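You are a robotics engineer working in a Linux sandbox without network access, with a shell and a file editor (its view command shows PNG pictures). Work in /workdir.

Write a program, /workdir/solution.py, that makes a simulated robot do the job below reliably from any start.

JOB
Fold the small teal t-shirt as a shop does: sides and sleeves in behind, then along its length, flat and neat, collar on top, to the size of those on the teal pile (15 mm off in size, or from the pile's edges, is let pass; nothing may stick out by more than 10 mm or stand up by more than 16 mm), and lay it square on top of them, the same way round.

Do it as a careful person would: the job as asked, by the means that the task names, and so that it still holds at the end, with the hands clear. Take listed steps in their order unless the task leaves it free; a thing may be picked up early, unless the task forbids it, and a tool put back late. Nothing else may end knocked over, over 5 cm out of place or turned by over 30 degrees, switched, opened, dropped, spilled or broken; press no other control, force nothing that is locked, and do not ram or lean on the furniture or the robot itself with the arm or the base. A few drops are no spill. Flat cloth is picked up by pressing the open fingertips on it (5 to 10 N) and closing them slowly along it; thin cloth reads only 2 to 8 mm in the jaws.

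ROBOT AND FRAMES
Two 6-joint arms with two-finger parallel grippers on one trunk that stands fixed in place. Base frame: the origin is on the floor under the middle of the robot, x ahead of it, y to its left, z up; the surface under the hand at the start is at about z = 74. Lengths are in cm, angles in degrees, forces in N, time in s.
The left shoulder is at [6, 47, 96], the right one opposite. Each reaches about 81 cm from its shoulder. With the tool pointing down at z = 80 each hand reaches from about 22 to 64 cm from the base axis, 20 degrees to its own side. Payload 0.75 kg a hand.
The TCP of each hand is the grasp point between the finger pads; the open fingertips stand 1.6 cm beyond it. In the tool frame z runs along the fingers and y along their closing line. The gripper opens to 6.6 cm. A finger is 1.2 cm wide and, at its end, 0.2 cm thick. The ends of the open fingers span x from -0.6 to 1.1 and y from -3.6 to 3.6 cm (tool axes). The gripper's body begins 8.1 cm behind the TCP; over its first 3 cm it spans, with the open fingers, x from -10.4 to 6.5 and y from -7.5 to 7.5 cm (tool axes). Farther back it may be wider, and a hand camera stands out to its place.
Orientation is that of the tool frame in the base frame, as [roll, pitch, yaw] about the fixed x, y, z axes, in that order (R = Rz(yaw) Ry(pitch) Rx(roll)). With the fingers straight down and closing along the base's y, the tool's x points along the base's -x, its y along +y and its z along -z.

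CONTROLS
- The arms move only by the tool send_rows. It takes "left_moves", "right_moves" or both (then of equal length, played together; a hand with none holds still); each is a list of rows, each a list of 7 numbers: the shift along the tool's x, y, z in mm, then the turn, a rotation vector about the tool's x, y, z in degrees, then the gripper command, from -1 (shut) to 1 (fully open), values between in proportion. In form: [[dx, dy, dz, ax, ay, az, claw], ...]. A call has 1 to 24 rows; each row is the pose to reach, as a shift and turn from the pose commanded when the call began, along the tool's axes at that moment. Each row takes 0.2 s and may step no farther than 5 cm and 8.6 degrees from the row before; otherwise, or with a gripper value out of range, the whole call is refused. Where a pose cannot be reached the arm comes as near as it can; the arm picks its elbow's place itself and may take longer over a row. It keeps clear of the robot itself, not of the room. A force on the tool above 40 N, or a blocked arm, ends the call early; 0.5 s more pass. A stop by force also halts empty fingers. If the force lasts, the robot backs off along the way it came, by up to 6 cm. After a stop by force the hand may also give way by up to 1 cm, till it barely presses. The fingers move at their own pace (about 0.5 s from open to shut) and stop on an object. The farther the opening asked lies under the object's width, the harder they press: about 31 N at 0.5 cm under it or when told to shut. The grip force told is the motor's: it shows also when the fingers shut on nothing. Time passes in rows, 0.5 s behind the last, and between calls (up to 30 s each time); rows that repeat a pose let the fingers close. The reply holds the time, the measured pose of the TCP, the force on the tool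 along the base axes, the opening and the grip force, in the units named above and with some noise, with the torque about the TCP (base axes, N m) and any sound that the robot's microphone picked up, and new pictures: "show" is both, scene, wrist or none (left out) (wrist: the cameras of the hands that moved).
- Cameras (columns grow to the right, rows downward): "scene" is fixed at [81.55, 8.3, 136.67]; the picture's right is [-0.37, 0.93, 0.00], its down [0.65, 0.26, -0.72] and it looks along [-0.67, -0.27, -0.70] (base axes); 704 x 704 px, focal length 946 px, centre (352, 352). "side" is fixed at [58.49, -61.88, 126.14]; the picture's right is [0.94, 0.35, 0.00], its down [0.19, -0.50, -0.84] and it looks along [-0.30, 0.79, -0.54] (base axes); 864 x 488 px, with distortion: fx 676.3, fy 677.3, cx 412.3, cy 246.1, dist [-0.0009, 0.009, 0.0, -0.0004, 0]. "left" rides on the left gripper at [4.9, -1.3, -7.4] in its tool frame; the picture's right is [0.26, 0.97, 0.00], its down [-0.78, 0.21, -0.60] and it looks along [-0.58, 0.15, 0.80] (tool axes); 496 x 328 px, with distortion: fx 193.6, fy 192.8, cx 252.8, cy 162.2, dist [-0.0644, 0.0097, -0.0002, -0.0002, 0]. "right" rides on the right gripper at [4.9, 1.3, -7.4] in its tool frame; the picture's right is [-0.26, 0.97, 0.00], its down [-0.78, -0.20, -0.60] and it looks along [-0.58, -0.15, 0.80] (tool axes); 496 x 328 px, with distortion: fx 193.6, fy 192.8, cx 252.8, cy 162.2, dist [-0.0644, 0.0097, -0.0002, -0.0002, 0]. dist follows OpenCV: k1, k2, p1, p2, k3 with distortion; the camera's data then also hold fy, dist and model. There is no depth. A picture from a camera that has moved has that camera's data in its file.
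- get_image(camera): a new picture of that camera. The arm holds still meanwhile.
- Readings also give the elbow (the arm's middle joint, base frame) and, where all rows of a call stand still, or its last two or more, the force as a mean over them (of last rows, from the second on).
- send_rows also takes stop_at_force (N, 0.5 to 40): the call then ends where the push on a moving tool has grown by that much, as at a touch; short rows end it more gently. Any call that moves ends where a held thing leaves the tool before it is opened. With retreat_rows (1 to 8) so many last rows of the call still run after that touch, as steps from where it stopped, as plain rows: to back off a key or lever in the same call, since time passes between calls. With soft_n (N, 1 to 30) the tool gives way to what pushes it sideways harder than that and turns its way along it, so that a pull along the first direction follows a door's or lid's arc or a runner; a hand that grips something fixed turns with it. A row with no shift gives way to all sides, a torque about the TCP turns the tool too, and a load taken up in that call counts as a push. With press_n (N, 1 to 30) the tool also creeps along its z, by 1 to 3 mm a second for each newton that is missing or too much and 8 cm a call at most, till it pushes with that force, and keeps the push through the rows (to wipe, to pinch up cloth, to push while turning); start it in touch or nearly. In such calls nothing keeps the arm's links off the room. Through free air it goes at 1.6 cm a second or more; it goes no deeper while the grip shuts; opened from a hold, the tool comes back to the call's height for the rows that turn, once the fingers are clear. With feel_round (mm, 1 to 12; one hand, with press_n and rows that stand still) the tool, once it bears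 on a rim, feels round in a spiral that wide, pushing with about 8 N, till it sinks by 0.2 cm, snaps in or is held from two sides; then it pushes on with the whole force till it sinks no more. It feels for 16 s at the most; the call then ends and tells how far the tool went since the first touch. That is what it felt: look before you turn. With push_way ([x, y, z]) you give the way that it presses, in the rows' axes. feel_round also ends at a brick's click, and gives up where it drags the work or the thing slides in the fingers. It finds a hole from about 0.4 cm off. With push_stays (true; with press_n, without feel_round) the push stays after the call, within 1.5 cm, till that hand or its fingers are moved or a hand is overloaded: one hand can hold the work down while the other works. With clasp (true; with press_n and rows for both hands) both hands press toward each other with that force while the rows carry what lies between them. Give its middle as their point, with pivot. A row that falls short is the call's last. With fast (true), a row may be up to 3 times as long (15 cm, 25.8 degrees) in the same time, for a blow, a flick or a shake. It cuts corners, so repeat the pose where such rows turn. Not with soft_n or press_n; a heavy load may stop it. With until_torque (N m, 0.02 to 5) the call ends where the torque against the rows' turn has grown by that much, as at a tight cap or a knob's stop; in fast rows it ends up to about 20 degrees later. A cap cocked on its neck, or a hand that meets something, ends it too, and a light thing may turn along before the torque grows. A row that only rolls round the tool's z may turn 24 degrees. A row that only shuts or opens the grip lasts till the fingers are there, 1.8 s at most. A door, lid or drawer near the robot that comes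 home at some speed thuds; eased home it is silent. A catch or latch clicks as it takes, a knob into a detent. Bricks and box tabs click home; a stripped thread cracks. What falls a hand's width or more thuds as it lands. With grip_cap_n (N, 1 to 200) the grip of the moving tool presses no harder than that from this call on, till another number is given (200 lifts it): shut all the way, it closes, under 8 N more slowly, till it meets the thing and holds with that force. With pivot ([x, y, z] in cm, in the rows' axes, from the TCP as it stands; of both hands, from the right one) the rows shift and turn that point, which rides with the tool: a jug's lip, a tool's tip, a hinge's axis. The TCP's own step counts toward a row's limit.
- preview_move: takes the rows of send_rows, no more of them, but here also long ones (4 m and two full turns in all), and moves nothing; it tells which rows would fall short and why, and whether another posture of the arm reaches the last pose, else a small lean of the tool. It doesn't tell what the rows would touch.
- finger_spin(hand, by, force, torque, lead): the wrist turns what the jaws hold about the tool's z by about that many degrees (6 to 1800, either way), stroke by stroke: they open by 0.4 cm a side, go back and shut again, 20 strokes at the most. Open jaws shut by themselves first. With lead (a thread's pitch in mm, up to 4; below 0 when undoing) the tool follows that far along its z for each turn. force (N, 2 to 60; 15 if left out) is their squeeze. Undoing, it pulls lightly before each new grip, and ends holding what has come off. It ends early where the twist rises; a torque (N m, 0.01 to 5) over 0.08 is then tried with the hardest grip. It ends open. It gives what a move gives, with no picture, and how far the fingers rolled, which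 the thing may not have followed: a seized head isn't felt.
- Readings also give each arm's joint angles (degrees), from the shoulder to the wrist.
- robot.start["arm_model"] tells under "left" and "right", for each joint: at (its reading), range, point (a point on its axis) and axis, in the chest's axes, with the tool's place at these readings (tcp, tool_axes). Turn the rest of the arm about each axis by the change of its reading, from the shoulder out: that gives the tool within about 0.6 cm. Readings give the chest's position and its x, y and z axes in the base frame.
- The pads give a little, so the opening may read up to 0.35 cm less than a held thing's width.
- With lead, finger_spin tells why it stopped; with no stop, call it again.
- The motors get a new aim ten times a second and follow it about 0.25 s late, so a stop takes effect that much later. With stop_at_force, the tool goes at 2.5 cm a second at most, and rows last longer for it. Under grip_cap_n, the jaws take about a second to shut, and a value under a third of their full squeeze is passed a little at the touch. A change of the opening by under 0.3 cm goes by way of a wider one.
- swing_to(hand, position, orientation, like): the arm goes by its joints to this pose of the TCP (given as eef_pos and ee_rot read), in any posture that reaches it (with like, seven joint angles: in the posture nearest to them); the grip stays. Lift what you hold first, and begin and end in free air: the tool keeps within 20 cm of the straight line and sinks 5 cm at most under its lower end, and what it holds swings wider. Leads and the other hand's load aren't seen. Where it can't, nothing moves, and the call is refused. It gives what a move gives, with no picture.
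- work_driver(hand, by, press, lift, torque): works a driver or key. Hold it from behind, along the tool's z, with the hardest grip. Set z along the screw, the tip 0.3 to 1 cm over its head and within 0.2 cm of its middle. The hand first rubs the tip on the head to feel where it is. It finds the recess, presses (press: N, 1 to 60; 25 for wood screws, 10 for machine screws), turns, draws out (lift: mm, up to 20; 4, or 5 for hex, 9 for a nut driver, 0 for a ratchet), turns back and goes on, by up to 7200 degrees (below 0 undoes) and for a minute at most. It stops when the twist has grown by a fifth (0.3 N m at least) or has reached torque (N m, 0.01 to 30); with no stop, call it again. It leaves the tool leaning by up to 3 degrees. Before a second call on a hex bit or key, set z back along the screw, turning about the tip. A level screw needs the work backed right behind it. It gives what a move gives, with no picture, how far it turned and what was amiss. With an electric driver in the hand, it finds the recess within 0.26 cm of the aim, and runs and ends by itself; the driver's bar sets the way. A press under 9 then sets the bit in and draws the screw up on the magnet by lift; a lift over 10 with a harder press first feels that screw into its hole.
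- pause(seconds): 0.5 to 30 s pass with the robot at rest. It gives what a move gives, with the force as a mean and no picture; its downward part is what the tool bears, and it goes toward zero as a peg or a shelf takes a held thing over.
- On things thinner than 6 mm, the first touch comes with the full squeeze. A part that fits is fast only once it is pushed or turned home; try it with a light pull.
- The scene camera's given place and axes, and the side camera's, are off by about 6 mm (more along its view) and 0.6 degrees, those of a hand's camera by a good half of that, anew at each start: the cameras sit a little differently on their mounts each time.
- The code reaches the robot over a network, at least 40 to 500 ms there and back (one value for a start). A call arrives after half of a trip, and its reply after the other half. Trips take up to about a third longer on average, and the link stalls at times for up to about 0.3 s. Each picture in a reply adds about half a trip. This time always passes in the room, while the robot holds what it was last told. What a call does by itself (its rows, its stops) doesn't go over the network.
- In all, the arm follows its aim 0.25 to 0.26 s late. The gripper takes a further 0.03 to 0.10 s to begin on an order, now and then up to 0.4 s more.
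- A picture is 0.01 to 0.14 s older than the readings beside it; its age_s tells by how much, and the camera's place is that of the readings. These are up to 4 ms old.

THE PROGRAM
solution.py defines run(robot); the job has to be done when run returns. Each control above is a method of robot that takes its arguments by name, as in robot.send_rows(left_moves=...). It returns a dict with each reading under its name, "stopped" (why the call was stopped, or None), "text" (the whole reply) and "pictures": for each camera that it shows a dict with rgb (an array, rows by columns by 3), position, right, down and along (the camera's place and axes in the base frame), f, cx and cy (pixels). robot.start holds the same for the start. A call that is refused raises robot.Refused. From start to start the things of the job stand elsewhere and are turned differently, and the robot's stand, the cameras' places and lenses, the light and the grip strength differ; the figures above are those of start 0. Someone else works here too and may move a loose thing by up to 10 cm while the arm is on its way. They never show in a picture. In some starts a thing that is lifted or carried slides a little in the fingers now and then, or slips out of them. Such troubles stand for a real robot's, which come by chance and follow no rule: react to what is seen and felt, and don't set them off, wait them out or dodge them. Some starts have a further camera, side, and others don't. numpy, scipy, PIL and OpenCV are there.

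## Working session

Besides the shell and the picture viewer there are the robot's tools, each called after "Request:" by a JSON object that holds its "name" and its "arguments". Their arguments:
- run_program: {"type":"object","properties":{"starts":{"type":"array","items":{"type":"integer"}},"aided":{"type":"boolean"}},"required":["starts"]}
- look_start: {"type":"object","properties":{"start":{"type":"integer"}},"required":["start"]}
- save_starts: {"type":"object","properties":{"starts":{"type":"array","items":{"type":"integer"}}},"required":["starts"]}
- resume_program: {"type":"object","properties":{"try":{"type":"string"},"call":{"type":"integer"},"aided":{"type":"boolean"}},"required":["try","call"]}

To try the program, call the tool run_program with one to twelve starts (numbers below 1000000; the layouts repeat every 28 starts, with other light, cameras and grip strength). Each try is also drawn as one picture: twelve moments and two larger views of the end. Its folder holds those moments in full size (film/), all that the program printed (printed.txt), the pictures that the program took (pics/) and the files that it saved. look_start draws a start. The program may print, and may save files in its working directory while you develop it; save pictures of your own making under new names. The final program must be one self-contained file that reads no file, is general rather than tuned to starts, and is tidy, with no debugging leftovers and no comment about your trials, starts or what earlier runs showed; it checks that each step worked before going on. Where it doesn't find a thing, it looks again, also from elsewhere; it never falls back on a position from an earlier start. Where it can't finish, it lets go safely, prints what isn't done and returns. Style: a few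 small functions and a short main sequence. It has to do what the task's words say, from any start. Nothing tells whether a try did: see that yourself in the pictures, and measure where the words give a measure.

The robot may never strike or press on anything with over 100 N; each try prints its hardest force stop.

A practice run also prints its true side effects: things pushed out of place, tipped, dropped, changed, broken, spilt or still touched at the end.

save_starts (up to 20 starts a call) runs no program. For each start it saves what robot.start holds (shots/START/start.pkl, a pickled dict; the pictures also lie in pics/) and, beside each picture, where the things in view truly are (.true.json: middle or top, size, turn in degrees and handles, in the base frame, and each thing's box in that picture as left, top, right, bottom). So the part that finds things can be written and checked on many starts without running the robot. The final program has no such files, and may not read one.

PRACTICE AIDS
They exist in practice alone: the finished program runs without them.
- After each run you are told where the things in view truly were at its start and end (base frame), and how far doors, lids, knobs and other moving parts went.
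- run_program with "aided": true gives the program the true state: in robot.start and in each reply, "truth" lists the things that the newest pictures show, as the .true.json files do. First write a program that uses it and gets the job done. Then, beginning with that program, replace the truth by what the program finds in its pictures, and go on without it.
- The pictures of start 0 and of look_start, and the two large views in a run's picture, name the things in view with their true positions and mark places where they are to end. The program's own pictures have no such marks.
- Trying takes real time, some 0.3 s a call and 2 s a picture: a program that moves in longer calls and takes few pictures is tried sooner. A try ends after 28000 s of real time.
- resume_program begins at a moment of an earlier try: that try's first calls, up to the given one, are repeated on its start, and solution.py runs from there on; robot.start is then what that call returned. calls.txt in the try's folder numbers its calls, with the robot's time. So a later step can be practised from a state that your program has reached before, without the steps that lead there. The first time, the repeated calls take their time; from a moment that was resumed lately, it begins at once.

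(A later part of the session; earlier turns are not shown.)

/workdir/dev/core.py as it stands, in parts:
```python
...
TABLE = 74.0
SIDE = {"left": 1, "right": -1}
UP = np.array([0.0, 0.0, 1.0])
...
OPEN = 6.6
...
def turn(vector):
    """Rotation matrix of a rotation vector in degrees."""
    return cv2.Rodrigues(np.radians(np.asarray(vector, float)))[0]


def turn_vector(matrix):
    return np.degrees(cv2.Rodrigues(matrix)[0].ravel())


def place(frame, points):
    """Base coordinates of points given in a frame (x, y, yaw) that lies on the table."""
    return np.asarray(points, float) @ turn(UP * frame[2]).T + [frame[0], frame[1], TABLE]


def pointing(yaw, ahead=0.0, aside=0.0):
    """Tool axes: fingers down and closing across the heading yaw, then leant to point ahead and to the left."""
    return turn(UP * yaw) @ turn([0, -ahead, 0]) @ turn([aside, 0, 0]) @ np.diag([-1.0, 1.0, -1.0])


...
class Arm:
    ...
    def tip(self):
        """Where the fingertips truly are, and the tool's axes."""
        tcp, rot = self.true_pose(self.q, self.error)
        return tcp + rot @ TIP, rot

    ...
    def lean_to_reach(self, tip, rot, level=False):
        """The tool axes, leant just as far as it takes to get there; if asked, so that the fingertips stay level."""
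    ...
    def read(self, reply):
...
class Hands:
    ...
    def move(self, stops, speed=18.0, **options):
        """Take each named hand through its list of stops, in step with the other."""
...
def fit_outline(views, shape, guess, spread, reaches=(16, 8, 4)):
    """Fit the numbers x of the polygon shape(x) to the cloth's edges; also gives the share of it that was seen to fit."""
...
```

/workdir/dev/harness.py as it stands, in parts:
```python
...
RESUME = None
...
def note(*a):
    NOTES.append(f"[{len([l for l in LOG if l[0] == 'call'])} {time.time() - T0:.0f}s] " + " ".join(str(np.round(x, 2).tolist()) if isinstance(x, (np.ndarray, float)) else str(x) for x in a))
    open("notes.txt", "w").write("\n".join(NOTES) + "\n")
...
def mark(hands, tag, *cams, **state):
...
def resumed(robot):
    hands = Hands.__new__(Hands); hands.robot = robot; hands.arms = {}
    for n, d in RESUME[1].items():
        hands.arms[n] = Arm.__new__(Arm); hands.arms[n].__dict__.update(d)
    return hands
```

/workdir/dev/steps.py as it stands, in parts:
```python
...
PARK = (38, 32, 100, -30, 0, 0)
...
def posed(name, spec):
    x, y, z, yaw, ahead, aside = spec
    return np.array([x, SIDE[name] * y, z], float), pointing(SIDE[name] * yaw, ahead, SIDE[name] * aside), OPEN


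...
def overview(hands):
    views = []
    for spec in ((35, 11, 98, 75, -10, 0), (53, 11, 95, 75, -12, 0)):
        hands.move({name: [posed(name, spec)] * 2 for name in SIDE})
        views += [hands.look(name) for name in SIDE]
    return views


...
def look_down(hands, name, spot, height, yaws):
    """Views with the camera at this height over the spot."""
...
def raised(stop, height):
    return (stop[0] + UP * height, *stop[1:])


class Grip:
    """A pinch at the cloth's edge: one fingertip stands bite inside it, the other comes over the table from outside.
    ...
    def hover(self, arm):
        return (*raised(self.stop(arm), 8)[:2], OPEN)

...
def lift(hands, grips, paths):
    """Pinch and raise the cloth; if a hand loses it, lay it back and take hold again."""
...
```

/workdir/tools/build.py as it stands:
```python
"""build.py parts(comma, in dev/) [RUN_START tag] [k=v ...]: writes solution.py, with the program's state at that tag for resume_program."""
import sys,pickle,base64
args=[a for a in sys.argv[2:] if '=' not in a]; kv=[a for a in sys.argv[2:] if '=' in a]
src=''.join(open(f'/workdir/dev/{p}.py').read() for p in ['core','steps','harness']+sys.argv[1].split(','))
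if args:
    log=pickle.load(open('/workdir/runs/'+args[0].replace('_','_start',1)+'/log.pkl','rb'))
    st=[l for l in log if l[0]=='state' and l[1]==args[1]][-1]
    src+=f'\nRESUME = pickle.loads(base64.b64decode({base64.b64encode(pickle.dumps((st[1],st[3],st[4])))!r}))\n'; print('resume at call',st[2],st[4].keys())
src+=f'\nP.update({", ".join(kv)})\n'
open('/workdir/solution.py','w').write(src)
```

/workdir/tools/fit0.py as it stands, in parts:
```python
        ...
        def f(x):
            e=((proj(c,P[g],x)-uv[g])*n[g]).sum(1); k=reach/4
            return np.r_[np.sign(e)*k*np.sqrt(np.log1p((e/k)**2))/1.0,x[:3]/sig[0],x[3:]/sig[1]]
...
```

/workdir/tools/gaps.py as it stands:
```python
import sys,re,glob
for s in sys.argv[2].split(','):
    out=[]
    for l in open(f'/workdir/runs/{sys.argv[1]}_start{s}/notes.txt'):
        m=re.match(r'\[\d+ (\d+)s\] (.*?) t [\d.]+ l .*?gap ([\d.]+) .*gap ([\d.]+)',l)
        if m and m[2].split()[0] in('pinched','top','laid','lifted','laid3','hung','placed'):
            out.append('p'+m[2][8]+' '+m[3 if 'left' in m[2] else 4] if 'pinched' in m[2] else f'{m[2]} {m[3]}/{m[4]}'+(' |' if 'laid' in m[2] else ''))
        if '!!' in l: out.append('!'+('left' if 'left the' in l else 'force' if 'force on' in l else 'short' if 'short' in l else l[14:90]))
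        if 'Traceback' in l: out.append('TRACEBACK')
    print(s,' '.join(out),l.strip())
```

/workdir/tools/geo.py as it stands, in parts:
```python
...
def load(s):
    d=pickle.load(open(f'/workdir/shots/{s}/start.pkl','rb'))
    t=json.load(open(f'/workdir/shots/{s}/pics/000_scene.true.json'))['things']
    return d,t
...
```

View /workdir/tmp/a.png

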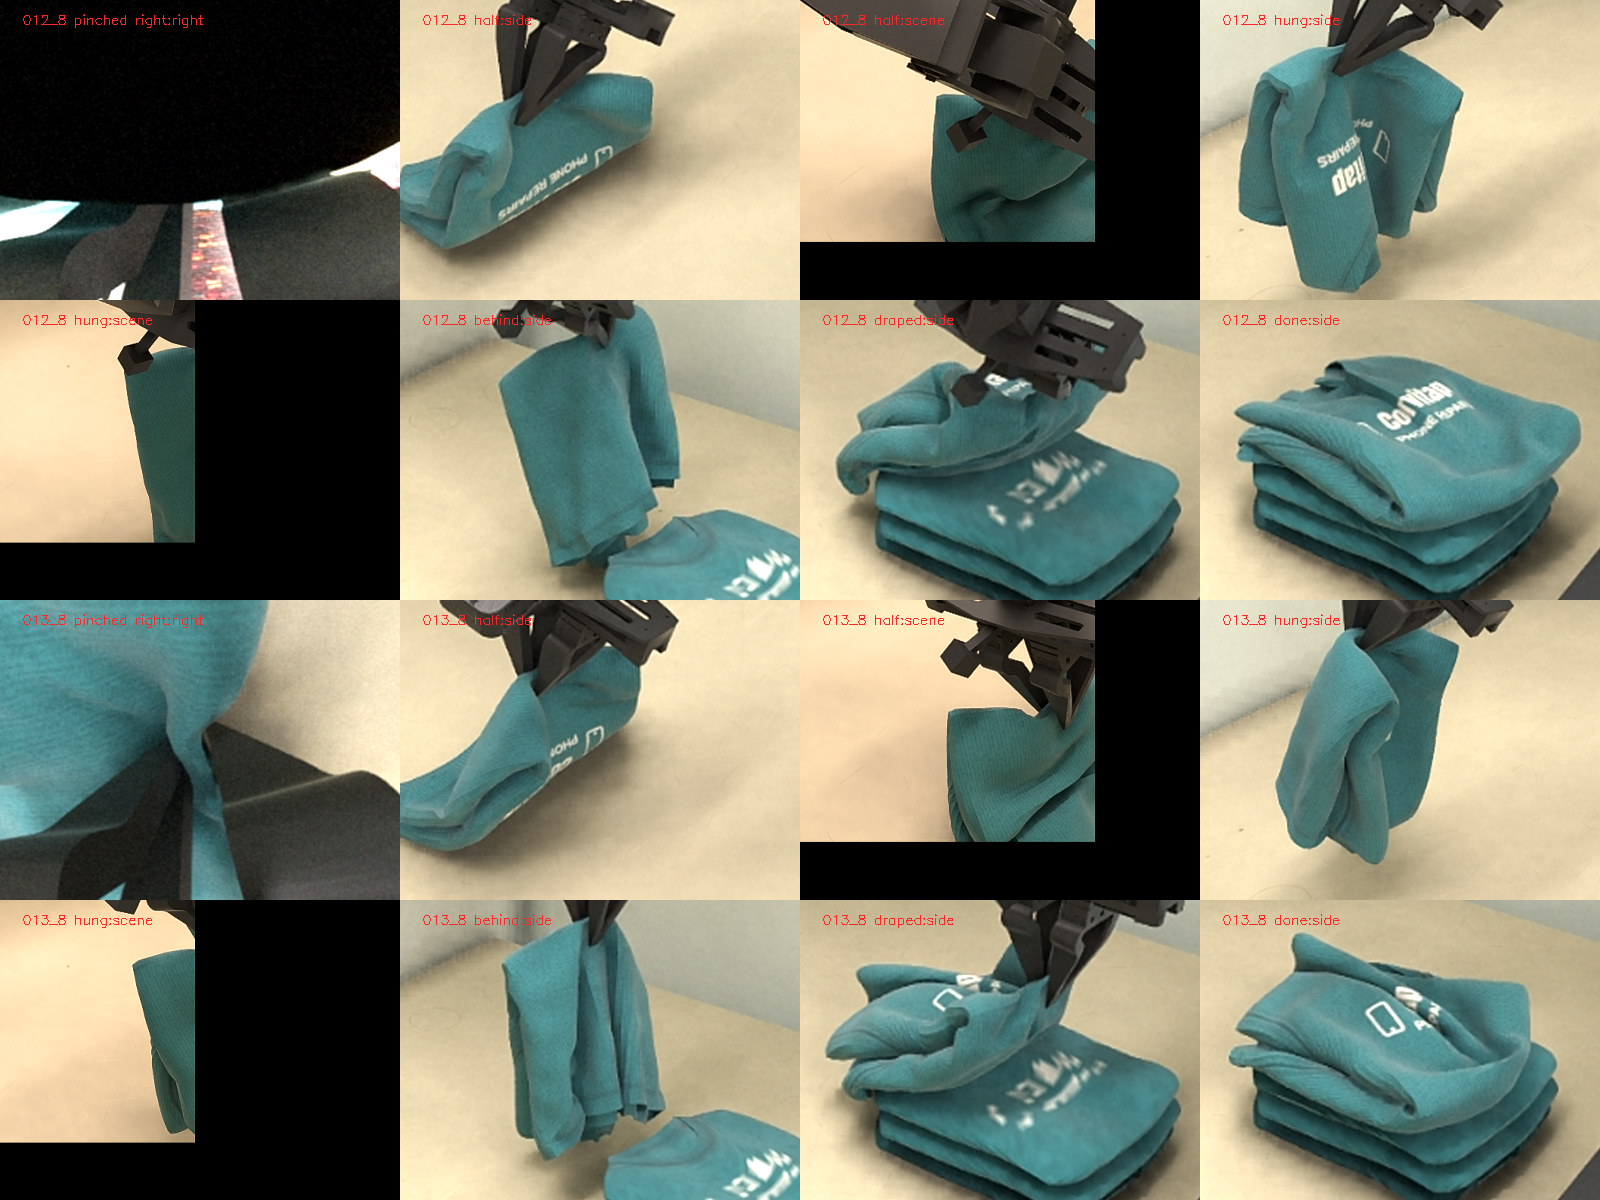

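```bash
cd /workdir && cat > dev/e10.py <<'E'


def packet_outline(x):
    return place(x, [(0, x[3], 1), (x[5], x[4], 0.8), (x[5], -x[4], 0.8), (0, -x[3], 1)])

def push(hands, frame, goal, spot, opening=4, force=3):
    ends = {name: [(place(f, (spot[0], side * spot[1], 1)), pointing(f[2] - 80 * side, 35)) for f in (frame, goal)] for name, side in SIDE.items()}
    hands.move({name: [(e[0][0] + UP * h, e[0][1], opening) for h in (8, 0.8)] for name, e in ends.items()})
    hands.move({name: [(*hands[name].tip(), opening)] * 6 for name in SIDE}, press_n=force)
    hands.move({name: [(np.r_[e[1][0][:2], hands[name].tip()[0][2]], e[1][1], opening)] for name, e in ends.items()}, speed=5, press_n=force)
    hands.move({name: [(e[1][0] + UP * 6, e[1][1], opening)] for name, e in ends.items()})

def transfer(hands, x, pile):
    n = "right"; frame = x[:3]; bite = P["tb"]; lean = P["lean"]; v = P["voff"]; u = x[5] - bite
    g = Grip(n, place(frame, (x[5], v, 0.3)), frame[2] + 90, -1, bite, P["tdip"])
    def stop(arm):
        span = min(OPEN, g.bite + P["spare"])
        return np.r_[(g.edge + g.out * (span / 2 - g.bite))[:2], TABLE], turn(-g.ahead * g.side * g.dip) @ pointing(g.yaw, lean), span
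    g.stop = stop
    hands.move({"left": [(np.array([50, 24, 92.]), pointing(0), OPEN), (np.array([56, 20, 84.]), pointing(-125, 45), OPEN)], n: [raised(g.hover(hands[n]), 8)] * 2})
    R = pointing(frame[2] + 90, lean)
    lift(hands, [g], lambda: {n: [(place(frame, (u - 1.5, v, 3)), R, 0)]})
    hands.move({n: [(place(frame, (u - a, v, h)), R, 0) for a, h in ((5, 7), (9, 10))]}, speed=10)
    mark(hands, "half", "side", "scene", "left")
    hands.move({n: [(place(frame, (u - a, v, h)), R, 0) for a, h in ((12, 15), (12, 22))]}, speed=10)
    mark(hands, "hung", "side", "scene", "left", "right")
    R = pointing(pile[2] - 90, lean); top = 6.1; L = u + 1.5
    far = place(pile, (-8, -v, top + L + 3))
    hands.move({n: [((hands[n].tip()[0] + far) / 2 + UP * 4 + [6, 0, 0], pointing((frame[2] + pile[2]) / 2, lean), 0), (far, R, 0)]}, speed=14)
    mark(hands, "behind", "side", "scene", "right")
    hands.move({n: [(place(pile, (a, -v, top + h)), R, 0) for a, h in ((-8, L), (-3, L - 2.5), (2, L - 7))]}, speed=8)
    mark(hands, "draped", "side", "scene")
    end = -9.5 + L
    hands.move({n: [(place(pile, (a, -v, top + h)), R, 0) for a, h in ((end - 2, 4), (end, 2))]}, speed=6)
    hands.move({n: [(place(pile, (end + a, -v, top + h)), R, 3.5) for a, h in ((0.3, 2.1), (1.2, 2.4), (4, 3), (4, 9))]}, speed=6)

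P = dict(force=4, follow=1.3, spare=1.3, tb=5.3, tdip=4, lean=15, voff=0.5)
def experiment(robot):
    note(P)
    hands = resumed(robot); tag, _, state = RESUME
    pile = state["pile"]; x = state["x"]
    if tag == "fit packet":
        goal = np.array([29, -6, 0.]); push(hands, x[:3], goal, (7, 6.5))
        mark(hands, "ov pushed")
        x, share = fit_outline(overview(hands), packet_outline, np.r_[goal, 9, 9, 20], [5, 5, 10, 2, 2, 3], (24, 16, 8, 4))
        note("packet", x, share); mark(hands, "fit pushed", "side", "scene", outline=packet_outline(x), x=x, pile=pile)
    transfer(hands, x, pile)
    mark(hands, "ov end")
    look_down(hands, "right", place(pile, (0, 0, 8)), 24, (-90, 0))
    mark(hands, "done", "side", "scene")
E
python tools/build.py e10 010_8 "fit packet" && python tools/dry.py 8 | cut -c1-600
```

```text
resume at call 146 dict_keys(['outline', 'x', 'pile'])
8 sim time 75 [50 2s]       truth [[25.3, -19.5, 74.2] 
```

Request:
{"name": "resume_program", "arguments": {"try": "010_start8", "call": 146, "aided": true}}

```text
start 8: the program ran to its end; ended at 277 s after 50 calls; force stops 0; side effects: none; picture: runs/014_start8/film.png
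truly, at the start (base frame, cm): small teal t-shirt middle [43.6, -1.8, 74.2], its own corners (two of the hem, then the upper outer ends) [[25.3, -19.5, 74.2], [21.2, 10.3, 74.3], [50.5, 22.3, 74.3], [56.7, -23.3, 74.3]], the middle of its top edge [61.4, 0.6, 74.2], 100% lying open; folded teal t-shirt middle [35.0, -37.4, 79.1], turned -95.0 degrees; folded teal t-shirt middle [34.4, -37.4, 77.0], turned -94.0 degrees; folded teal t-shirt middle [34.9, -38.0, 75.0], turned -96.0 degrees
truly, at the end (base frame, cm): small teal t-shirt middle [35.8, -37.4, 82.2], its own corners (two of the hem, then the upper outer ends) [[39.7, -24.8, 80.4], [40.0, -38.3, 83.2], [37.9, -35.0, 81.3], [37.9, -39.2, 82.0]], the middle of its top edge [42.2, -37.5, 80.9], 24% lying open; folded teal t-shirt middle [35.0, -37.4, 79.1], turned -95.0 degrees; folded teal t-shirt middle [34.4, -37.4, 77.0], turned -94.0 degrees; folded teal t-shirt middle [34.9, -38.0, 75.0], turned -96.0 degrees
```

```bash
cd /workdir; python tools/gaps.py 014 8; python tools/show.py tmp/a.png 5 380 x 014_8 "ov:ov pushed@24,54,-22,10,75" "pinched right:right@100,40,400,265" half:side@38,-5,79,15 hung:side@34,-5,87,17 hung:scene@34,-5,87,17 hung:left behind:side@28,-38,90,17 behind:right draped:side@34,-38,84,15 done:side@36,-38,80,15
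```

```text
8 pr 0.38 hung 6.59/0.38 [50 612s] end
```

View /workdir/tmp/a.png

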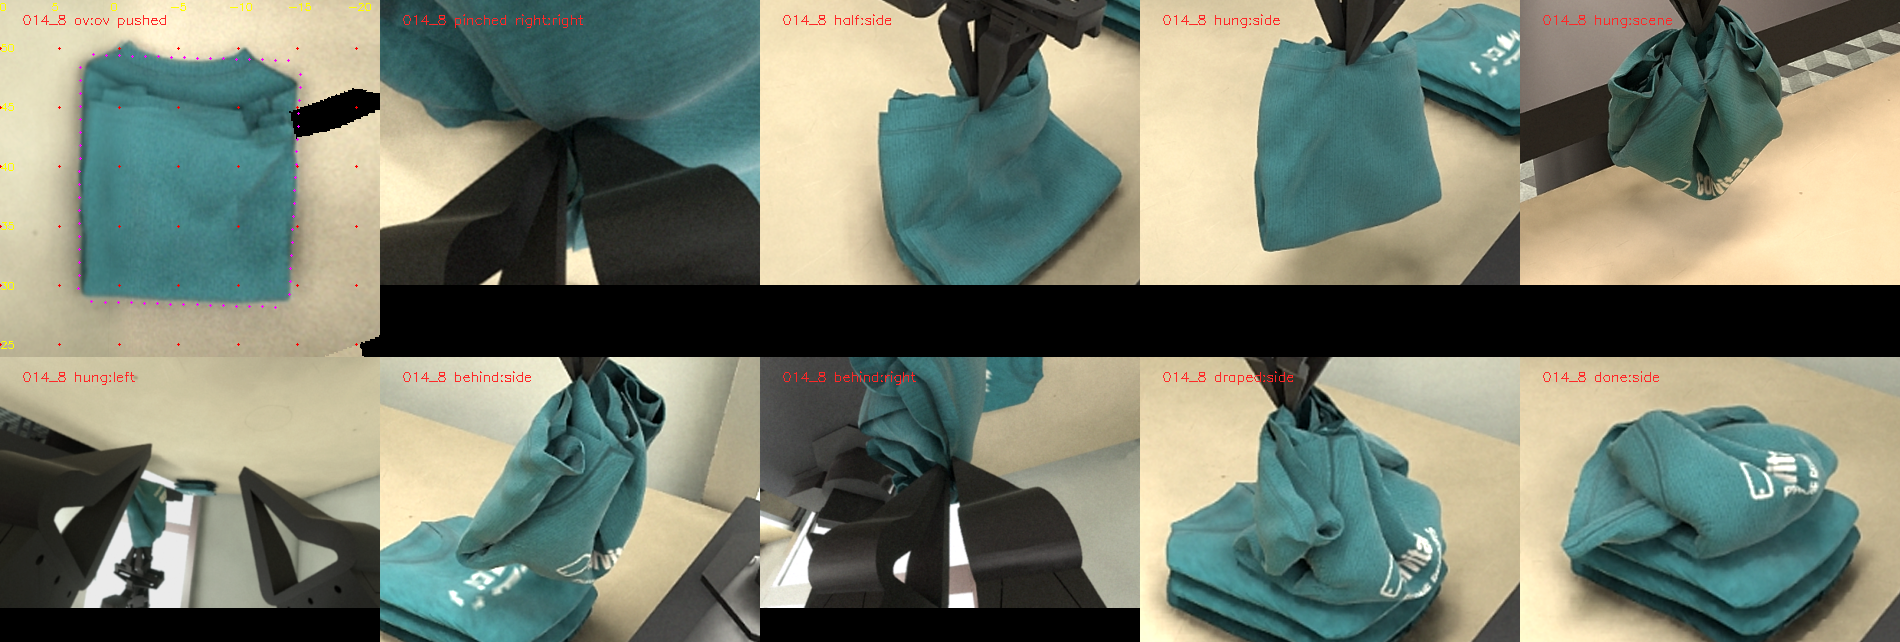

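```bash
cd /workdir && python - <<'E'
import sys; sys.path[:0]=['/workdir/dev','/workdir/tools']
from geo import load
print('; '.join(f"{s}: {t[1]['centre'][0]},{t[1]['centre'][1]},{t[1]['yaw']+90:.0f} hem{min(t[0]['own_corners'][0][0],t[0]['own_corners'][1][0]):.0f}" for s in range(28) for t in [load(s)[1]]))
print(load(0)[1][1])
E
cat > dev/e11.py <<'E'


def packet_outline(x):
    return place(x, [(0, x[3], 1), (x[5], x[4], 0.8), (x[5], -x[4], 0.8), (0, -x[3], 1)])

def drag(hands, frames, contacts, force, speed=6):
    """Press the fingertips down and take them along with the frames. A contact is a stop given in the frame."""
    ways = {}
    for name, (spot, rot, opening) in contacts.items():
        ways[name] = [(place(f, spot), hands[name].lean_to_reach(place(f, spot) - UP, turn(UP * f[2]) @ rot, level=True), opening) for f in frames]
    hands.move({name: [raised(way[0], h) for h in (12, 4, 0.8)] for name, way in ways.items()})
    hands.move({name: [(*hands[name].tip(), way[0][2])] * 6 for name, way in ways.items()}, press_n=force)
    mark(hands, "down", "side")
    hands.move({name: [(np.r_[p[:2], hands[name].tip()[0][2]], R, o) for p, R, o in way[1:]] for name, way in ways.items()}, speed=speed, press_n=force)
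    mark(hands, "dragged", "side", *contacts)
    note(*[turn_vector(hands[n].tip()[1] @ hands[n].goal[1].T) for n in contacts], [(t["centre"], t["yaw"] + 90) for t in hands.robot.truth or [] if "neck" not in t])
    return ways

def arc_frames(start, goal, shares):
    """Frames on the circular way from start to goal."""
    angle = goal[2] - start[2]
    return [start + turn(UP * angle * (t - 1) / 2) @ ((goal - start) * [1, 1, 0]) * t * np.sinc(t * angle / 360) / np.sinc(angle / 360) + UP * angle * t for t in shares]

def shove(hands, pile, goal):
    side = np.sign(pile[1] - goal[1])
    chord = turn(-UP * (pile[2] + goal[2]) / 2) @ (goal - pile)
    u = (53 * np.radians(chord[2]) + 9 * side * chord[0]) / chord[1]
    frames = arc_frames(pile, goal, np.linspace(-3 / abs(chord[1]), 1, 6))
    hands.move({"right": [(place(frames[0], (u, side * 9.4, 16)), pointing(pile[2] - 90 * side, 10), OPEN)]})
    way = drag(hands, frames, {"right": ((u, side * 9.4, 0.4), pointing(-90 * side, P["plean"]), OPEN)}, P["pforce"])["right"]
    back = turn(UP * goal[2]) @ [0, side * 1.5, 0]
    hands.move({"right": [(way[-1][0] + back + UP * h, way[-1][1], OPEN) for h in (1, 14)]})
    hands.move({"right": [(place(goal, (0, 0, 22)), pointing(0), OPEN)]})
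    mark(hands, "shoved", "side"); note(u, goal, [(t["centre"], t["yaw"] + 90) for t in hands.robot.truth or [] if "neck" not in t])

def flip(hands, x, pile):
    fold = P["mode"] == "fold"; w = 1 if fold else -1; bite = P["tb"]; lean = P["lean"]
    frame = np.r_[place(x, (0 if fold else x[5] - 0.5, 0, 0))[:2], x[2] - 180]
    v = {n: SIDE[n] * P["tv"] for n in SIDE}
    grips = [Grip(n, place(frame, (0, v[n], 1.0 if fold else 0.4)), frame[2] - 90 * SIDE[n], SIDE[n] * w, bite, P["tdip"]) for n in SIDE]
    for g in grips:
        def stop(arm, g=g):
            span = min(OPEN, g.bite + P["spare"])
            return np.r_[(g.edge + g.out * (span / 2 - g.bite))[:2], TABLE], turn(-g.ahead * g.side * g.dip) @ pointing(g.yaw, lean), span
        g.stop = stop
    way = lambda f, pts: {n: [(place(f, (w * a, v[n], h)), turn(UP * f[2]) @ turn([0, -w * pitch, 0]) @ pointing(-90 * SIDE[n], lean), o) for a, h, pitch, o in pts] for n in SIDE}
    hands.move({g.name: [raised(g.hover(hands[g.name]), h) for h in (8, 0)] for g in grips})
    lift(hands, grips, lambda: way(frame, [(-bite - 1, 3, 0, 0)]))
    hands.move(way(frame, [(-bite - 6, 8, 0, 0), (-bite - 10, 15, 0, 0), (-bite - 10, 25, 0, 0)]), speed=10)
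    mark(hands, "hung", "side", "scene", "left", "right")
    top = 6.1; L = 21 - bite; t = P["tlean"]; end = bite - 11
    if fold:
        hands.move(way(pile, [(13, 26, t, 0), (13, top + L - 3, t, 0)]), speed=12)
        mark(hands, "behind", "side", "scene", "left", "right")
        hands.move(way(pile, [(8, top + L - 3, t, 0), (3, top + L - 6, t, 0), (-2, top + L - 11, t, 0)]), speed=8)
    else:
        hands.move(way(pile, [(8, 26, 0, 0), (8, top + L, 0, 0)]), speed=12)
        mark(hands, "behind", "side", "scene", "left", "right")
        hands.move(way(pile, [(3, top + L - 2.5, 0, 0), (-2, top + L - 8, 0, 0)]), speed=8)
    mark(hands, "draped", "side", "scene")
    hands.move(way(pile, [(end + 2, top + 3.5, t, 0), (end, top + 1.8, t, 0)]), speed=6)
    mark(hands, "placed", "side", "scene", "left", "right")
    hands.move(way(pile, [(end - a, top + h, t, 3.5) for a, h in ((0.3, 1.9), (1.2, 2.2), (3, 3.2), (3, 9))]), speed=6)
    hands.move({n: [(np.array([38, SIDE[n] * 20 - 8, 98.]), pointing(0), OPEN)] for n in SIDE})

P = dict(force=4, follow=1.3, spare=1.3, tb=3, tdip=4, lean=30, tv=6.5, mode="fold", tlean=20, plean=40, pforce=1)
def experiment(robot):
    note(P)
    hands = resumed(robot); tag, _, state = RESUME
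    pile = state["pile"]; x = state["x"]; near = np.array([38, -16, 0.])
    if tag == "fit pushed":
        c = np.r_[place(x, (x[5] / 2, 0, 0))[:2], x[2]]; goal = np.array([40, 11, 0.])
        drag(hands, [c, goal], {n: ((0, SIDE[n] * 6.5, 1), pointing(-80 * SIDE[n], 35), 4) for n in SIDE}, 3)
        hands.move({n: [(*raised(hands[n].tip(), 6), 4), (np.array([40, 11 if n == "left" else -25, 92.]), pointing(-90 * SIDE[n]), OPEN)] for n in SIDE})
        drag(hands, [goal + UP * a for a in (0, 60, 120, 180)], {"left": ((0, 0, 1), pointing(-90), OPEN)}, 3)
        hands.move({"left": [(*raised(hands["left"].tip(), 10), OPEN)]})
        mark(hands, "ov turned")
        x, share = fit_outline(overview(hands), packet_outline, np.r_[50, 11, 180, 9, 9, 20], [5, 5, 10, 2, 2, 3], (24, 16, 8, 4))
        note("packet", x, share); mark(hands, "fit turned", "side", "scene", outline=packet_outline(x), x=x, pile=pile)
        hands.move({"left": [posed("left", PARK)]})
        shove(hands, pile, near)
        mark(hands, "ready", x=x, pile=pile)
    flip(hands, x, near)
    mark(hands, "ov end")
    look_down(hands, "right", place(near, (0, 0, 8)), 22, (0, 60))
    mark(hands, "done", "side", "scene")
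    if tag == "fit pushed": shove(hands, near, pile)
E
python tools/build.py e11 014_8 "fit pushed" && python tools/dry.py 8 | cut -c1-600
```

```text
0: 43.7,-49.2,-11 hem29; 1: 34.5,-43.9,3 hem21; 2: 33.1,-36.4,1 hem24; 3: 35.8,-37.5,10 hem24; 4: 33.9,-37.0,-12 hem20; 5: 44.8,-35.6,-10 hem24; 6: 31.0,-42.5,-1 hem19; 7: 40.0,-40.5,-16 hem24; 8: 35.0,-37.4,-5 hem21; 9: 34.9,-47.1,-22 hem19; 10: 40.2,-38.5,-24 hem24; 11: 29.6,-37.3,-6 hem20; 12: 45.5,-37.9,19 hem24; 13: 44.8,-47.9,-3 hem24; 14: 32.7,-37.7,-20 hem20; 15: 42.1,-48.8,-31 hem24; 16: 43.1,-39.7,5 hem18; 17: 35.9,-47.8,4 hem19; 18: 37.3,-43.3,-2 hem19; 19: 30.1,-37.5,1 hem19; 20: 31.5,-41.1,-7 hem21; 21: 36.7,-40.5,-28 hem19; 22: 34.7,-52.2,0 hem25; 23: 39.6,-36.6,36 hem26; 24: 43.6,-45.5,-17 hem26; 25: 50.4,-49.1,12 hem29; 26: 36.0,-37.2,17 hem24; 27: 32.7,-47.5,18 hem19
{'name': 'folded teal t-shirt', 'centre': [43.7, -49.2, 79.1], 'size': [18.0, 19.9, 2.0], 'yaw': -101.0, 'tilt': 0, 'foot_top_z': [78.1, 80.1], 'box': [0, 319, 27, 371]}
resume at call 14 dict_keys(['outline', 'x', 'pile'])
8 sim time 143 [93 3s] 1.08 [35.0, -37.4, -5.0] [([35.0 
```

```bash
cd /workdir && head -2 runs/014_start8/calls.txt; wc -l runs/014_start8/calls.txt; sed -n 158,162p runs/014_start8/calls.txt; grep "fit pushed" runs/014_start8/notes.txt | cut -c1-40
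python - <<'E'
s=open('tools/build.py').read()
s=s.replace("print('resume at call',st[2],st[4].keys())","print('resume at call',st[2]+len(open('/workdir/runs/'+args[0].replace('_','_start',1)+'/calls.txt').readlines())-sum(l[0]=='call' for l in log))")
open('tools/build.py','w').write(s)
E
python tools/build.py e11 014_8 "fit pushed"
```

```text
1 2.0 s send_rows
2 4.1 s send_rows
196 runs/014_start8/calls.txt
158 223.6 s get_image
159 224.0 s get_image
160 224.2 s get_image
161 228.7 s send_rows
162 232.7 s send_rows
[14 126s] fit pushed t 223.3 l [53.35, 1
resume at call 160
```

Request:
{"name": "resume_program", "arguments": {"try": "014_start8", "call": 160, "aided": true}}

```text
start 8: the program ran to its end; ended at 369 s after 93 calls; force stops 0; side effects: none; picture: runs/015_start8/film.png
truly, at the start (base frame, cm): small teal t-shirt middle [43.6, -1.8, 74.2], its own corners (two of the hem, then the upper outer ends) [[25.3, -19.5, 74.2], [21.2, 10.3, 74.3], [50.5, 22.3, 74.3], [56.7, -23.3, 74.3]], the middle of its top edge [61.4, 0.6, 74.2], 100% lying open; folded teal t-shirt middle [35.0, -37.4, 79.1], turned -95.0 degrees; folded teal t-shirt middle [34.4, -37.4, 77.0], turned -94.0 degrees; folded teal t-shirt middle [34.9, -38.0, 75.0], turned -96.0 degrees
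truly, at the end (base frame, cm): small teal t-shirt middle [35.8, -35.2, 81.1], its own corners (two of the hem, then the upper outer ends) [[41.9, -28.2, 78.9], [40.0, -43.6, 80.8], [41.1, -33.6, 80.5], [41.6, -36.9, 80.7]], the middle of its top edge [45.5, -37.5, 77.3], 31% lying open; folded teal t-shirt middle [34.2, -36.4, 79.1], turned -96.0 degrees; folded teal t-shirt middle [33.6, -36.3, 77.0], turned -96.0 degrees; folded teal t-shirt middle [34.2, -37.0, 75.0], turned -98.0 degrees
```

```bash
cd /workdir; python tools/gaps.py 015 8; grep -vE "truth|hover|pressed|pinched|edge" runs/015_start8/notes.txt | cut -c1-190 | sed 's/ gap [0-9.]* Fz/ Fz/g'; python tools/show.py tmp/a.png 4 450 x 015_8 "ov:ov turned@25,55,-9,31,75" "dragged++:side@38,-20,79,17" hung:side@38,11,88,17 behind:side@48,-16,88,17 draped:side@38,-16,84,15 done:side@38,-16,80,15 "ov:ov end@23,53,-36,4,81.5" shoved+:side@35,-37,80,15
```

```text
8 pl 0.77 pr 0.54 hung 0.48/0.51 placed 0.42/0.51 [93 1180s] end
[0 119s] {'force': 4, 'follow': 1.3, 'spare': 1.3, 'tb': 3, 'tdip': 4, 'lean': 30, 'tv': 6.5, 'mode': 'fold', 'tlean': 20, 'plean': 40, 'pforce': 1}
[4 162s] down t 233.9 l [39.0, 0.08, 75.45] err [0.34, -0.43, -0.61] Fz 6.8 r [38.92, -11.58, 75.41] err [0.27, 0.33, -0.42] Fz 6.8
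[8 225s] dragged t 238.1 l [40.34, 13.11, 75.18] err [0.34, -4.39, -0.28] Fz 19.9 r [39.98, 3.87, 75.33] err [-0.02, -0.63, -0.08] Fz 6.0
[8 225s] [-2.74, -1.49, -0.53] [-0.51, 0.2, -0.29] [([34.4, -37.4, 77.0], -4.0), ([35.0, -37.4, 79.1], -5.0), ([34.9, -38.0, 75.0], -6.0)]
[12 276s] down t 245.1 l [39.58, 11.22, 74.89] err [0.01, -0.04, -0.23] Fz 8.1 r [39.78, -25.4, 92.78] err [-0.22, -0.4, 0.78] Fz -1.7
[16 385s] dragged t 253.3 l [40.28, 10.92, 74.79] err [0.28, -0.08, -0.11] Fz 6.9 r [39.74, -25.45, 92.8] err [-0.26, -0.45, 0.8] Fz -1.7
[16 385s] [-0.27, -0.26, 0.34] [([35.0, -37.4, 79.1], -5.0), ([34.4, -37.4, 77.0], -4.0), ([34.9, -38.0, 75.0], -6.0)]
[17 396s] ov turned t 255.2 l [39.97, 11.28, 83.86] err [-0.31, 0.36, -0.93] Fz -6.2 r [39.72, -25.48, 92.78] err [-0.28, -0.48, 0.78] Fz -0.6
[24 412s] packet [50.1, 12.11, 173.27, 8.75, 9.45, 20.12] 0.88
[26 415s] fit turned t 264.9 l [52.94, 11.19, 94.73] err [-0.06, 0.19, -0.27] Fz -3.3 r [52.88, -11.11, 94.71] err [-0.12, -0.11, -0.29] Fz -2.6
[32 431s] down t 281.3 l [37.83, 31.86, 100.05] err [-0.17, -0.14, 0.05] Fz 0.4 r [33.41, -49.77, 75.21] err [0.09, 0.01, -0.26] Fz 5.4
[36 450s] dragged t 287.9 l [37.83, 31.92, 100.08] err [-0.17, -0.08, 0.08] Fz -0.6 r [37.72, -26.71, 77.1] err [0.37, -1.31, 1.89] Fz 1.9
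[36 450s] [-0.58, -0.79, -0.13] [([36.8, -19.7, 75.0], -2.0), ([37.0, -17.3, 79.1], 1.0), ([36.4, -17.2, 77.0], 2.0)]
[39 458s] shoved t 294.2 l [37.85, 31.92, 100.12] err [-0.15, -0.08, 0.12] Fz -0.9 r [38.09, -16.19, 96.2] err [0.09, -0.19, 0.2] Fz -3.0
[39 458s] -0.65 [38.0, -16.0, 0.0] [([37.0, -17.0, 79.1], 2.0), ([36.4, -17.0, 77.0], 2.0), ([36.8, -19.7, 75.0], -1.0)]
[39 458s] ready t 294.2 l [37.85, 31.92, 100.12] err [-0.15, -0.08, 0.12] Fz -0.9 r [38.09, -16.19, 96.2] err [0.09, -0.19, 0.2] Fz -3.0
[60 770s] hung t 321.8 l [37.46, 20.11, 99.14] err [-0.49, 0.02, 0.14] Fz -4.8 r [36.35, 7.03, 100.14] err [-0.07, -0.15, 1.14] Fz -4.1
[65 847s] behind t 326.6 l [50.83, -9.81, 96.33] err [-0.17, -0.31, 1.23] Fz 1.5 r [50.9, -22.36, 95.64] err [-0.1, 0.14, 0.54] Fz 3.3
[68 918s] draped t 330.6 l [36.33, -9.43, 86.82] err [0.33, 0.07, -0.28] Fz -3.4 r [36.21, -22.38, 87.04] err [0.21, 0.12, -0.06] Fz 3.2
[73 996s] placed t 333.3 l [30.28, -9.41, 82.33] err [0.28, 0.09, 0.43] Fz 3.1 r [30.17, -22.52, 81.94] err [0.17, -0.02, 0.04] Fz 2.0
[75 1036s] ov end t 340.7 l [37.78, 12.07, 98.27] err [-0.22, 0.07, 0.27] Fz -2.4 r [37.98, -28.04, 97.97] err [-0.02, -0.04, -0.03] Fz -3.4
[81 1049s] done t 345.3 l [37.78, 12.02, 98.28] err [-0.22, 0.02, 0.28] Fz -2.0 r [40.73, -13.96, 94.24] err [0.09, 0.08, -0.09] Fz -0.6
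[86 1062s] down t 355.7 l [37.79, 12.01, 98.25] err [-0.21, 0.01, 0.25] Fz -0.5 r [39.02, -3.63, 74.29] err [0.22, 0.24, -0.28] Fz 2.6
[90 1151s] dragged t 362.4 l [37.81, 11.98, 98.23] err [-0.19, -0.02, 0.23] Fz -0.3 r [37.03, -28.34, 74.64] err [0.13, -0.21, 0.36] Fz -5.6
[90 1151s] [-0.29, -0.08, -1.18] [([33.6, -36.3, 77.0], -6.0), ([34.2, -36.9, 75.0], -8.0), ([34.3, -36.4, 79.1], -6.0)]
[93 1180s] shoved t 368.6 l [37.82, 11.98, 98.22] err [-0.18, -0.02, 0.22] Fz -0.2 r [34.98, -37.19, 96.69] err [-0.02, 0.21, 0.69] Fz -5.3
[93 1180s] 1.08 [35.0, -37.4, -5.0] [([34.2, -36.4, 79.1], -6.0), ([33.6, -36.3, 77.0], -6.0), ([34.2, -37.0, 75.0], -8.0)]
[93 1180s] end
```

View /workdir/tmp/a.png

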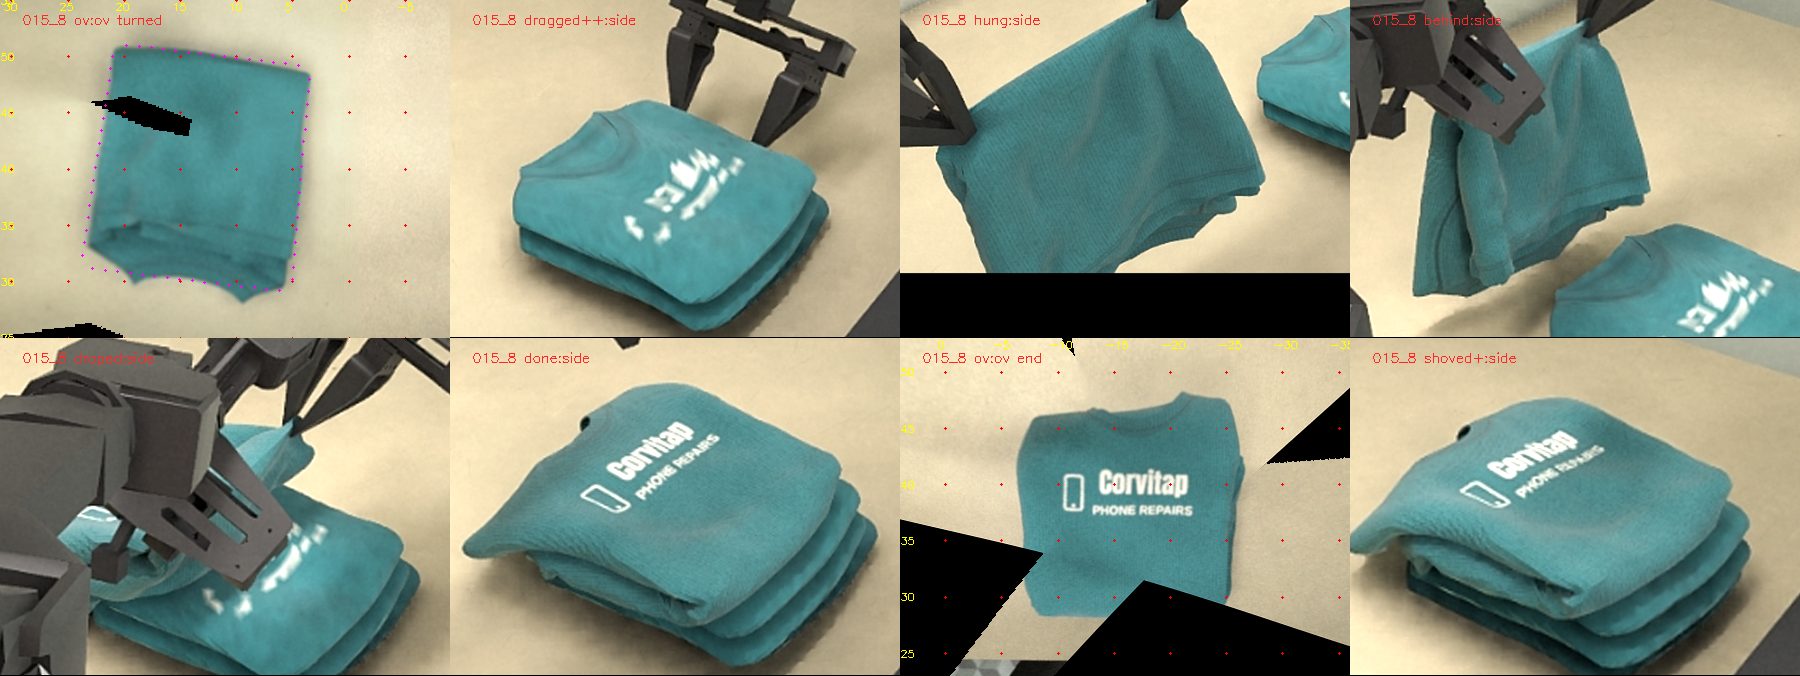

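```bash
cd /workdir && sed -i 's/near = np.array(\[38, -16, 0.\])/near = np.array([38, -16, 0.] if tag == "fit pushed" else [37, -17, 2.])/' dev/e11.py && python tools/build.py e11 015_8 ready "mode='open'" tb=3.5 tlean=0 && python tools/dry.py 8 | cut -c1-500
```

```text
resume at call 199
8 sim time 49 [42 1s]       truth [[25.3, -19.5, 74.2] 
```

Request:
{"name": "resume_program", "arguments": {"try": "015_start8", "call": 199, "aided": true}}

```text
start 8: the program ran to its end; ended at 345 s after 42 calls; force stops 0; side effects: tee pile was pushed out of place; picture: runs/016_start8/film.png
truly, at the start (base frame, cm): small teal t-shirt middle [43.6, -1.8, 74.2], its own corners (two of the hem, then the upper outer ends) [[25.3, -19.5, 74.2], [21.2, 10.3, 74.3], [50.5, 22.3, 74.3], [56.7, -23.3, 74.3]], the middle of its top edge [61.4, 0.6, 74.2], 100% lying open; folded teal t-shirt middle [35.0, -37.4, 79.1], turned -95.0 degrees; folded teal t-shirt middle [34.4, -37.4, 77.0], turned -94.0 degrees; folded teal t-shirt middle [34.9, -38.0, 75.0], turned -96.0 degrees
truly, at the end (base frame, cm): small teal t-shirt middle [36.8, -18.5, 82.0], its own corners (two of the hem, then the upper outer ends) [[34.3, -26.6, 79.7], [44.0, -21.6, 81.4], [38.2, -15.6, 80.4], [37.6, -16.4, 83.6]], the middle of its top edge [46.0, -17.2, 80.2], 26% lying open; folded teal t-shirt middle [37.0, -17.0, 79.1], turned -88.0 degrees; folded teal t-shirt middle [36.4, -17.0, 77.0], turned -88.0 degrees; folded teal t-shirt middle [36.8, -19.7, 75.0], turned -91.0 degrees
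```

```bash
cd /workdir; python tools/gaps.py 016 8; grep -A1 "\] done" runs/01{5,6}_start8/notes.txt | grep truth | cut -c1-200; python tools/show.py tmp/a.png 5 380 x 016_8 hung:side@43,11,88,17 behind:side@30,-16,88,17 draped:side@38,-16,84,15 done:side@38,-16,80,15 "ov:ov end@23,53,-36,4,81.5"
```

```text
8 pl 0.38 pr 0.77 hung 0.38/0.32 placed 0.38/0.32 [42 703s] end
runs/015_start8/notes.txt-[81 1049s]       truth [[43.4, -7.6, 79.2], [43.7, -23.3, 80.8], [43.4, -13.2, 80.5], [44.3, -16.4, 80.7]] [48.3, -16.5, 77.4] 83.3
runs/016_start8/notes.txt-[42 703s]       truth [[34.3, -26.6, 79.7], [44.0, -21.6, 81.4], [38.2, -15.6, 80.4], [37.6, -16.4, 83.6]] [46.0, -17.2, 80.2] 84.9
```

View /workdir/tmp/a.png

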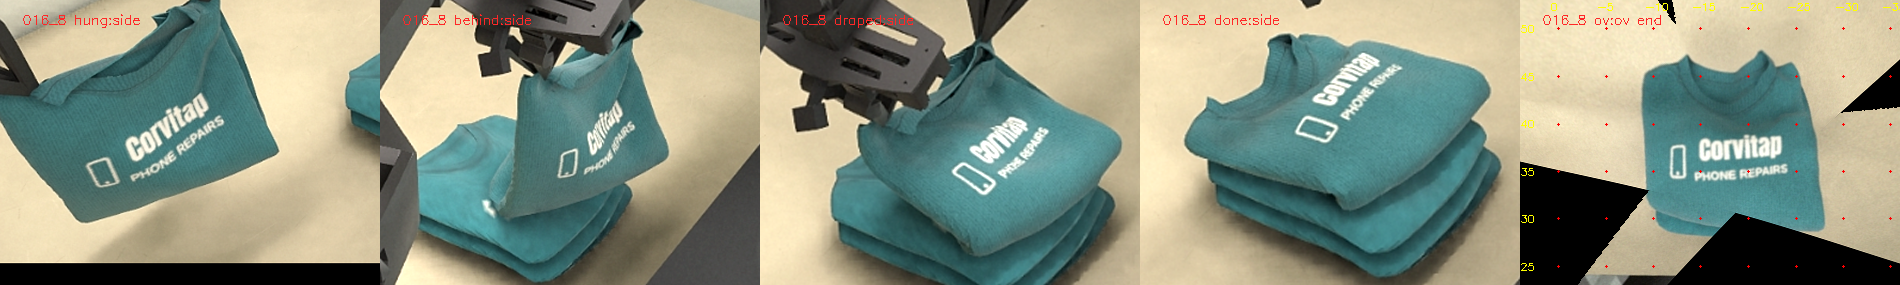

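```bash
cd /workdir && NOFIT=1 python tools/show.py tmp/a.png 5 360 010 8,5,0,10 "laid:right@60,0,440,260" "ov:ov fold-1@44,68,-17,17,75" "pinched left+:left@60,0,440,260" "laid+:left@60,0,440,260" "ov:ov fold1@44,68,-17,17,75"; for s in 8 5; do grep -A1 -E "\] (laid|fit fold.*|pinched .*|fit slid) t" runs/010_start$s/notes.txt | head -26 | grep -v "^--" | sed -E 's/err \[[^]]*\] //g; s/Fz [-0-9.]+//g; s/^\[[0-9]+ [0-9]+s\]//' | paste - - | cut -c1-230 | head -9; done
```

```text
 fit slid t 75.2 l [52.89, 11.0, 95.28] gap 6.59  r [52.91, -10.91, 95.62] gap 6.59 	       truth [[27.8, -16.0, 74.2], [25.6, 14.0, 74.2], [55.8, 23.9, 74.2], [57.9, -21.8, 74.2]] [64.7, 1.5, 74.2] 75.0
 pinched right t 90.2 l [28.37, -15.68, 81.74] gap 6.59  r [55.26, -21.31, 74.15] gap 0.38 	       truth [[27.8, -16.0, 74.2], [25.6, 14.0, 74.2], [55.8, 23.9, 74.2], [57.9, -21.4, 74.8]] [64.7, 1.3, 74.2] 75.3
 pinched left t 98.6 l [29.73, -14.76, 74.71] gap 0.26  r [55.3, -21.22, 74.19] gap 0.38 	       truth [[29.2, -14.2, 74.7], [24.6, 11.9, 74.4], [54.0, 23.2, 74.1], [57.9, -21.4, 74.8]] [64.4, 1.3, 74.2] 75.4
 laid t 104.3 l [29.48, -6.87, 75.51] gap 0.26  r [53.86, 2.21, 75.83] gap 0.19 	       truth [[28.8, -6.6, 75.6], [24.6, 11.9, 74.4], [54.0, 23.2, 74.1], [55.2, 2.6, 76.4]] [64.3, 1.2, 74.2] 77.2
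 fit fold-1 t 115.0 l [53.06, 11.31, 94.45] gap 6.59  r [53.09, -11.16, 95.84] gap 6.59 	       truth [[28.3, -6.5, 75.6], [24.6, 11.9, 74.4], [54.0, 23.2, 74.1], [55.4, 2.8, 76.1]] [64.3, 1.2, 74.2] 77.1
 pinched left t 129.7 l [51.81, 20.35, 74.29] gap 0.22  r [25.92, 11.02, 81.76] gap 6.59 	       truth [[28.3, -6.5, 75.7], [24.5, 12.0, 74.3], [53.6, 23.0, 74.1], [55.2, 3.3, 75.9]] [64.0, 1.6, 74.2] 77.1
 pinched right t 138.1 l [51.82, 20.28, 74.29] gap 0.22  r [27.45, 10.42, 74.47] gap 0.26 	       truth [[27.9, -5.8, 75.7], [26.0, 9.9, 75.3], [53.6, 22.9, 74.1], [55.0, 3.3, 75.9]] [64.0, 1.4, 74.2] 77.1
 laid t 143.5 l [54.13, -2.85, 76.16] gap 0.22  r [28.56, 2.78, 75.62] gap 0.26 	       truth [[27.9, -6.3, 75.8], [27.1, 2.6, 76.5], [56.4, -1.4, 76.7], [55.0, 1.6, 75.9]] [63.8, 1.5, 74.2] 77.6
 fit fold1 t 154.2 l [53.01, 11.11, 95.67] gap 6.59  r [52.82, -10.84, 94.71] gap 6.56 	       truth [[27.9, -6.4, 75.8], [27.4, 1.1, 75.3], [56.2, -2.3, 77.1], [55.0, 2.1, 75.7]] [63.8, 1.5, 74.2] 77.5
 fit slid t 88.7 l [52.93, 11.06, 94.97] gap 6.6  r [52.8, -11.19, 95.17] gap 6.6 	       truth [[26.3, -12.9, 74.2], [27.3, 17.2, 74.3], [57.2, 24.2, 74.1], [56.9, -21.6, 74.3]] [64.9, 1.3, 74.2] 74.8
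 pinched right t 106.3 l [27.96, -12.6, 81.93] gap 6.6  r [53.56, -19.84, 74.37] gap 0.18 	       truth [[26.3, -12.9, 74.2], [27.3, 17.2, 74.3], [57.4, 24.2, 74.1], [56.9, -21.3, 74.6]] [64.9, 1.0, 74.2] 75.2
 pinched left t 116.4 l [29.07, -11.56, 74.2] gap 0.21  r [53.64, -19.8, 74.39] gap 0.16 	       truth [[27.9, -11.0, 74.3], [26.3, 16.1, 74.2], [56.9, 24.0, 74.2], [56.9, -21.2, 74.6]] [64.8, 1.0, 74.2] 75.3
 laid t 122.8 l [29.66, -3.39, 75.77] gap 0.21  r [54.27, 3.58, 75.95] gap 0.13 	       truth [[28.3, -3.5, 75.9], [26.3, 16.1, 74.2], [56.9, 24.0, 74.2], [54.8, 3.4, 76.0]] [64.7, 1.0, 74.2] 78.6
 fit fold-1 t 135.9 l [52.88, 11.09, 94.75] gap 6.6  r [52.99, -11.2, 95.38] gap 6.6 	       truth [[27.8, -3.1, 74.8], [26.3, 16.1, 74.2], [56.9, 24.0, 74.2], [55.1, 3.0, 75.5]] [64.7, 1.0, 74.2] 77.7
 pinched left t 153.7 l [54.09, 22.55, 74.31] gap 0.05  r [28.17, 15.79, 82.02] gap 6.6 	       truth [[27.8, -3.1, 74.8], [26.2, 16.1, 74.2], [56.8, 23.5, 75.1], [54.9, 3.3, 75.5]] [64.4, 1.7, 74.2] 77.6
 pinched left t 164.3 l [54.52, 21.39, 74.32] gap 0.16  r [28.17, 15.8, 81.9] gap 6.6 	       truth [[27.8, -3.1, 74.8], [26.3, 16.2, 74.2], [56.8, 23.0, 74.8], [54.9, 3.3, 75.5]] [64.5, 1.6, 74.2] 77.6
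 pinched right t 173.8 l [54.54, 21.31, 74.29] gap 0.16  r [28.98, 15.17, 74.65] gap 0.21 	       truth [[27.2, -2.1, 74.8], [27.7, 14.5, 74.7], [56.8, 22.9, 74.8], [54.7, 3.4, 75.5]] [64.3, 1.3, 74.2] 77.6
 laid t 179.8 l [54.75, -0.26, 76.6] gap 0.16  r [29.38, 6.27, 75.68] gap 0.21 	       truth [[27.2, -2.1, 74.8], [28.1, 6.3, 75.9], [57.0, -0.3, 77.2], [54.7, 1.9, 75.8]] [64.3, 1.3, 74.2] 77.9
```

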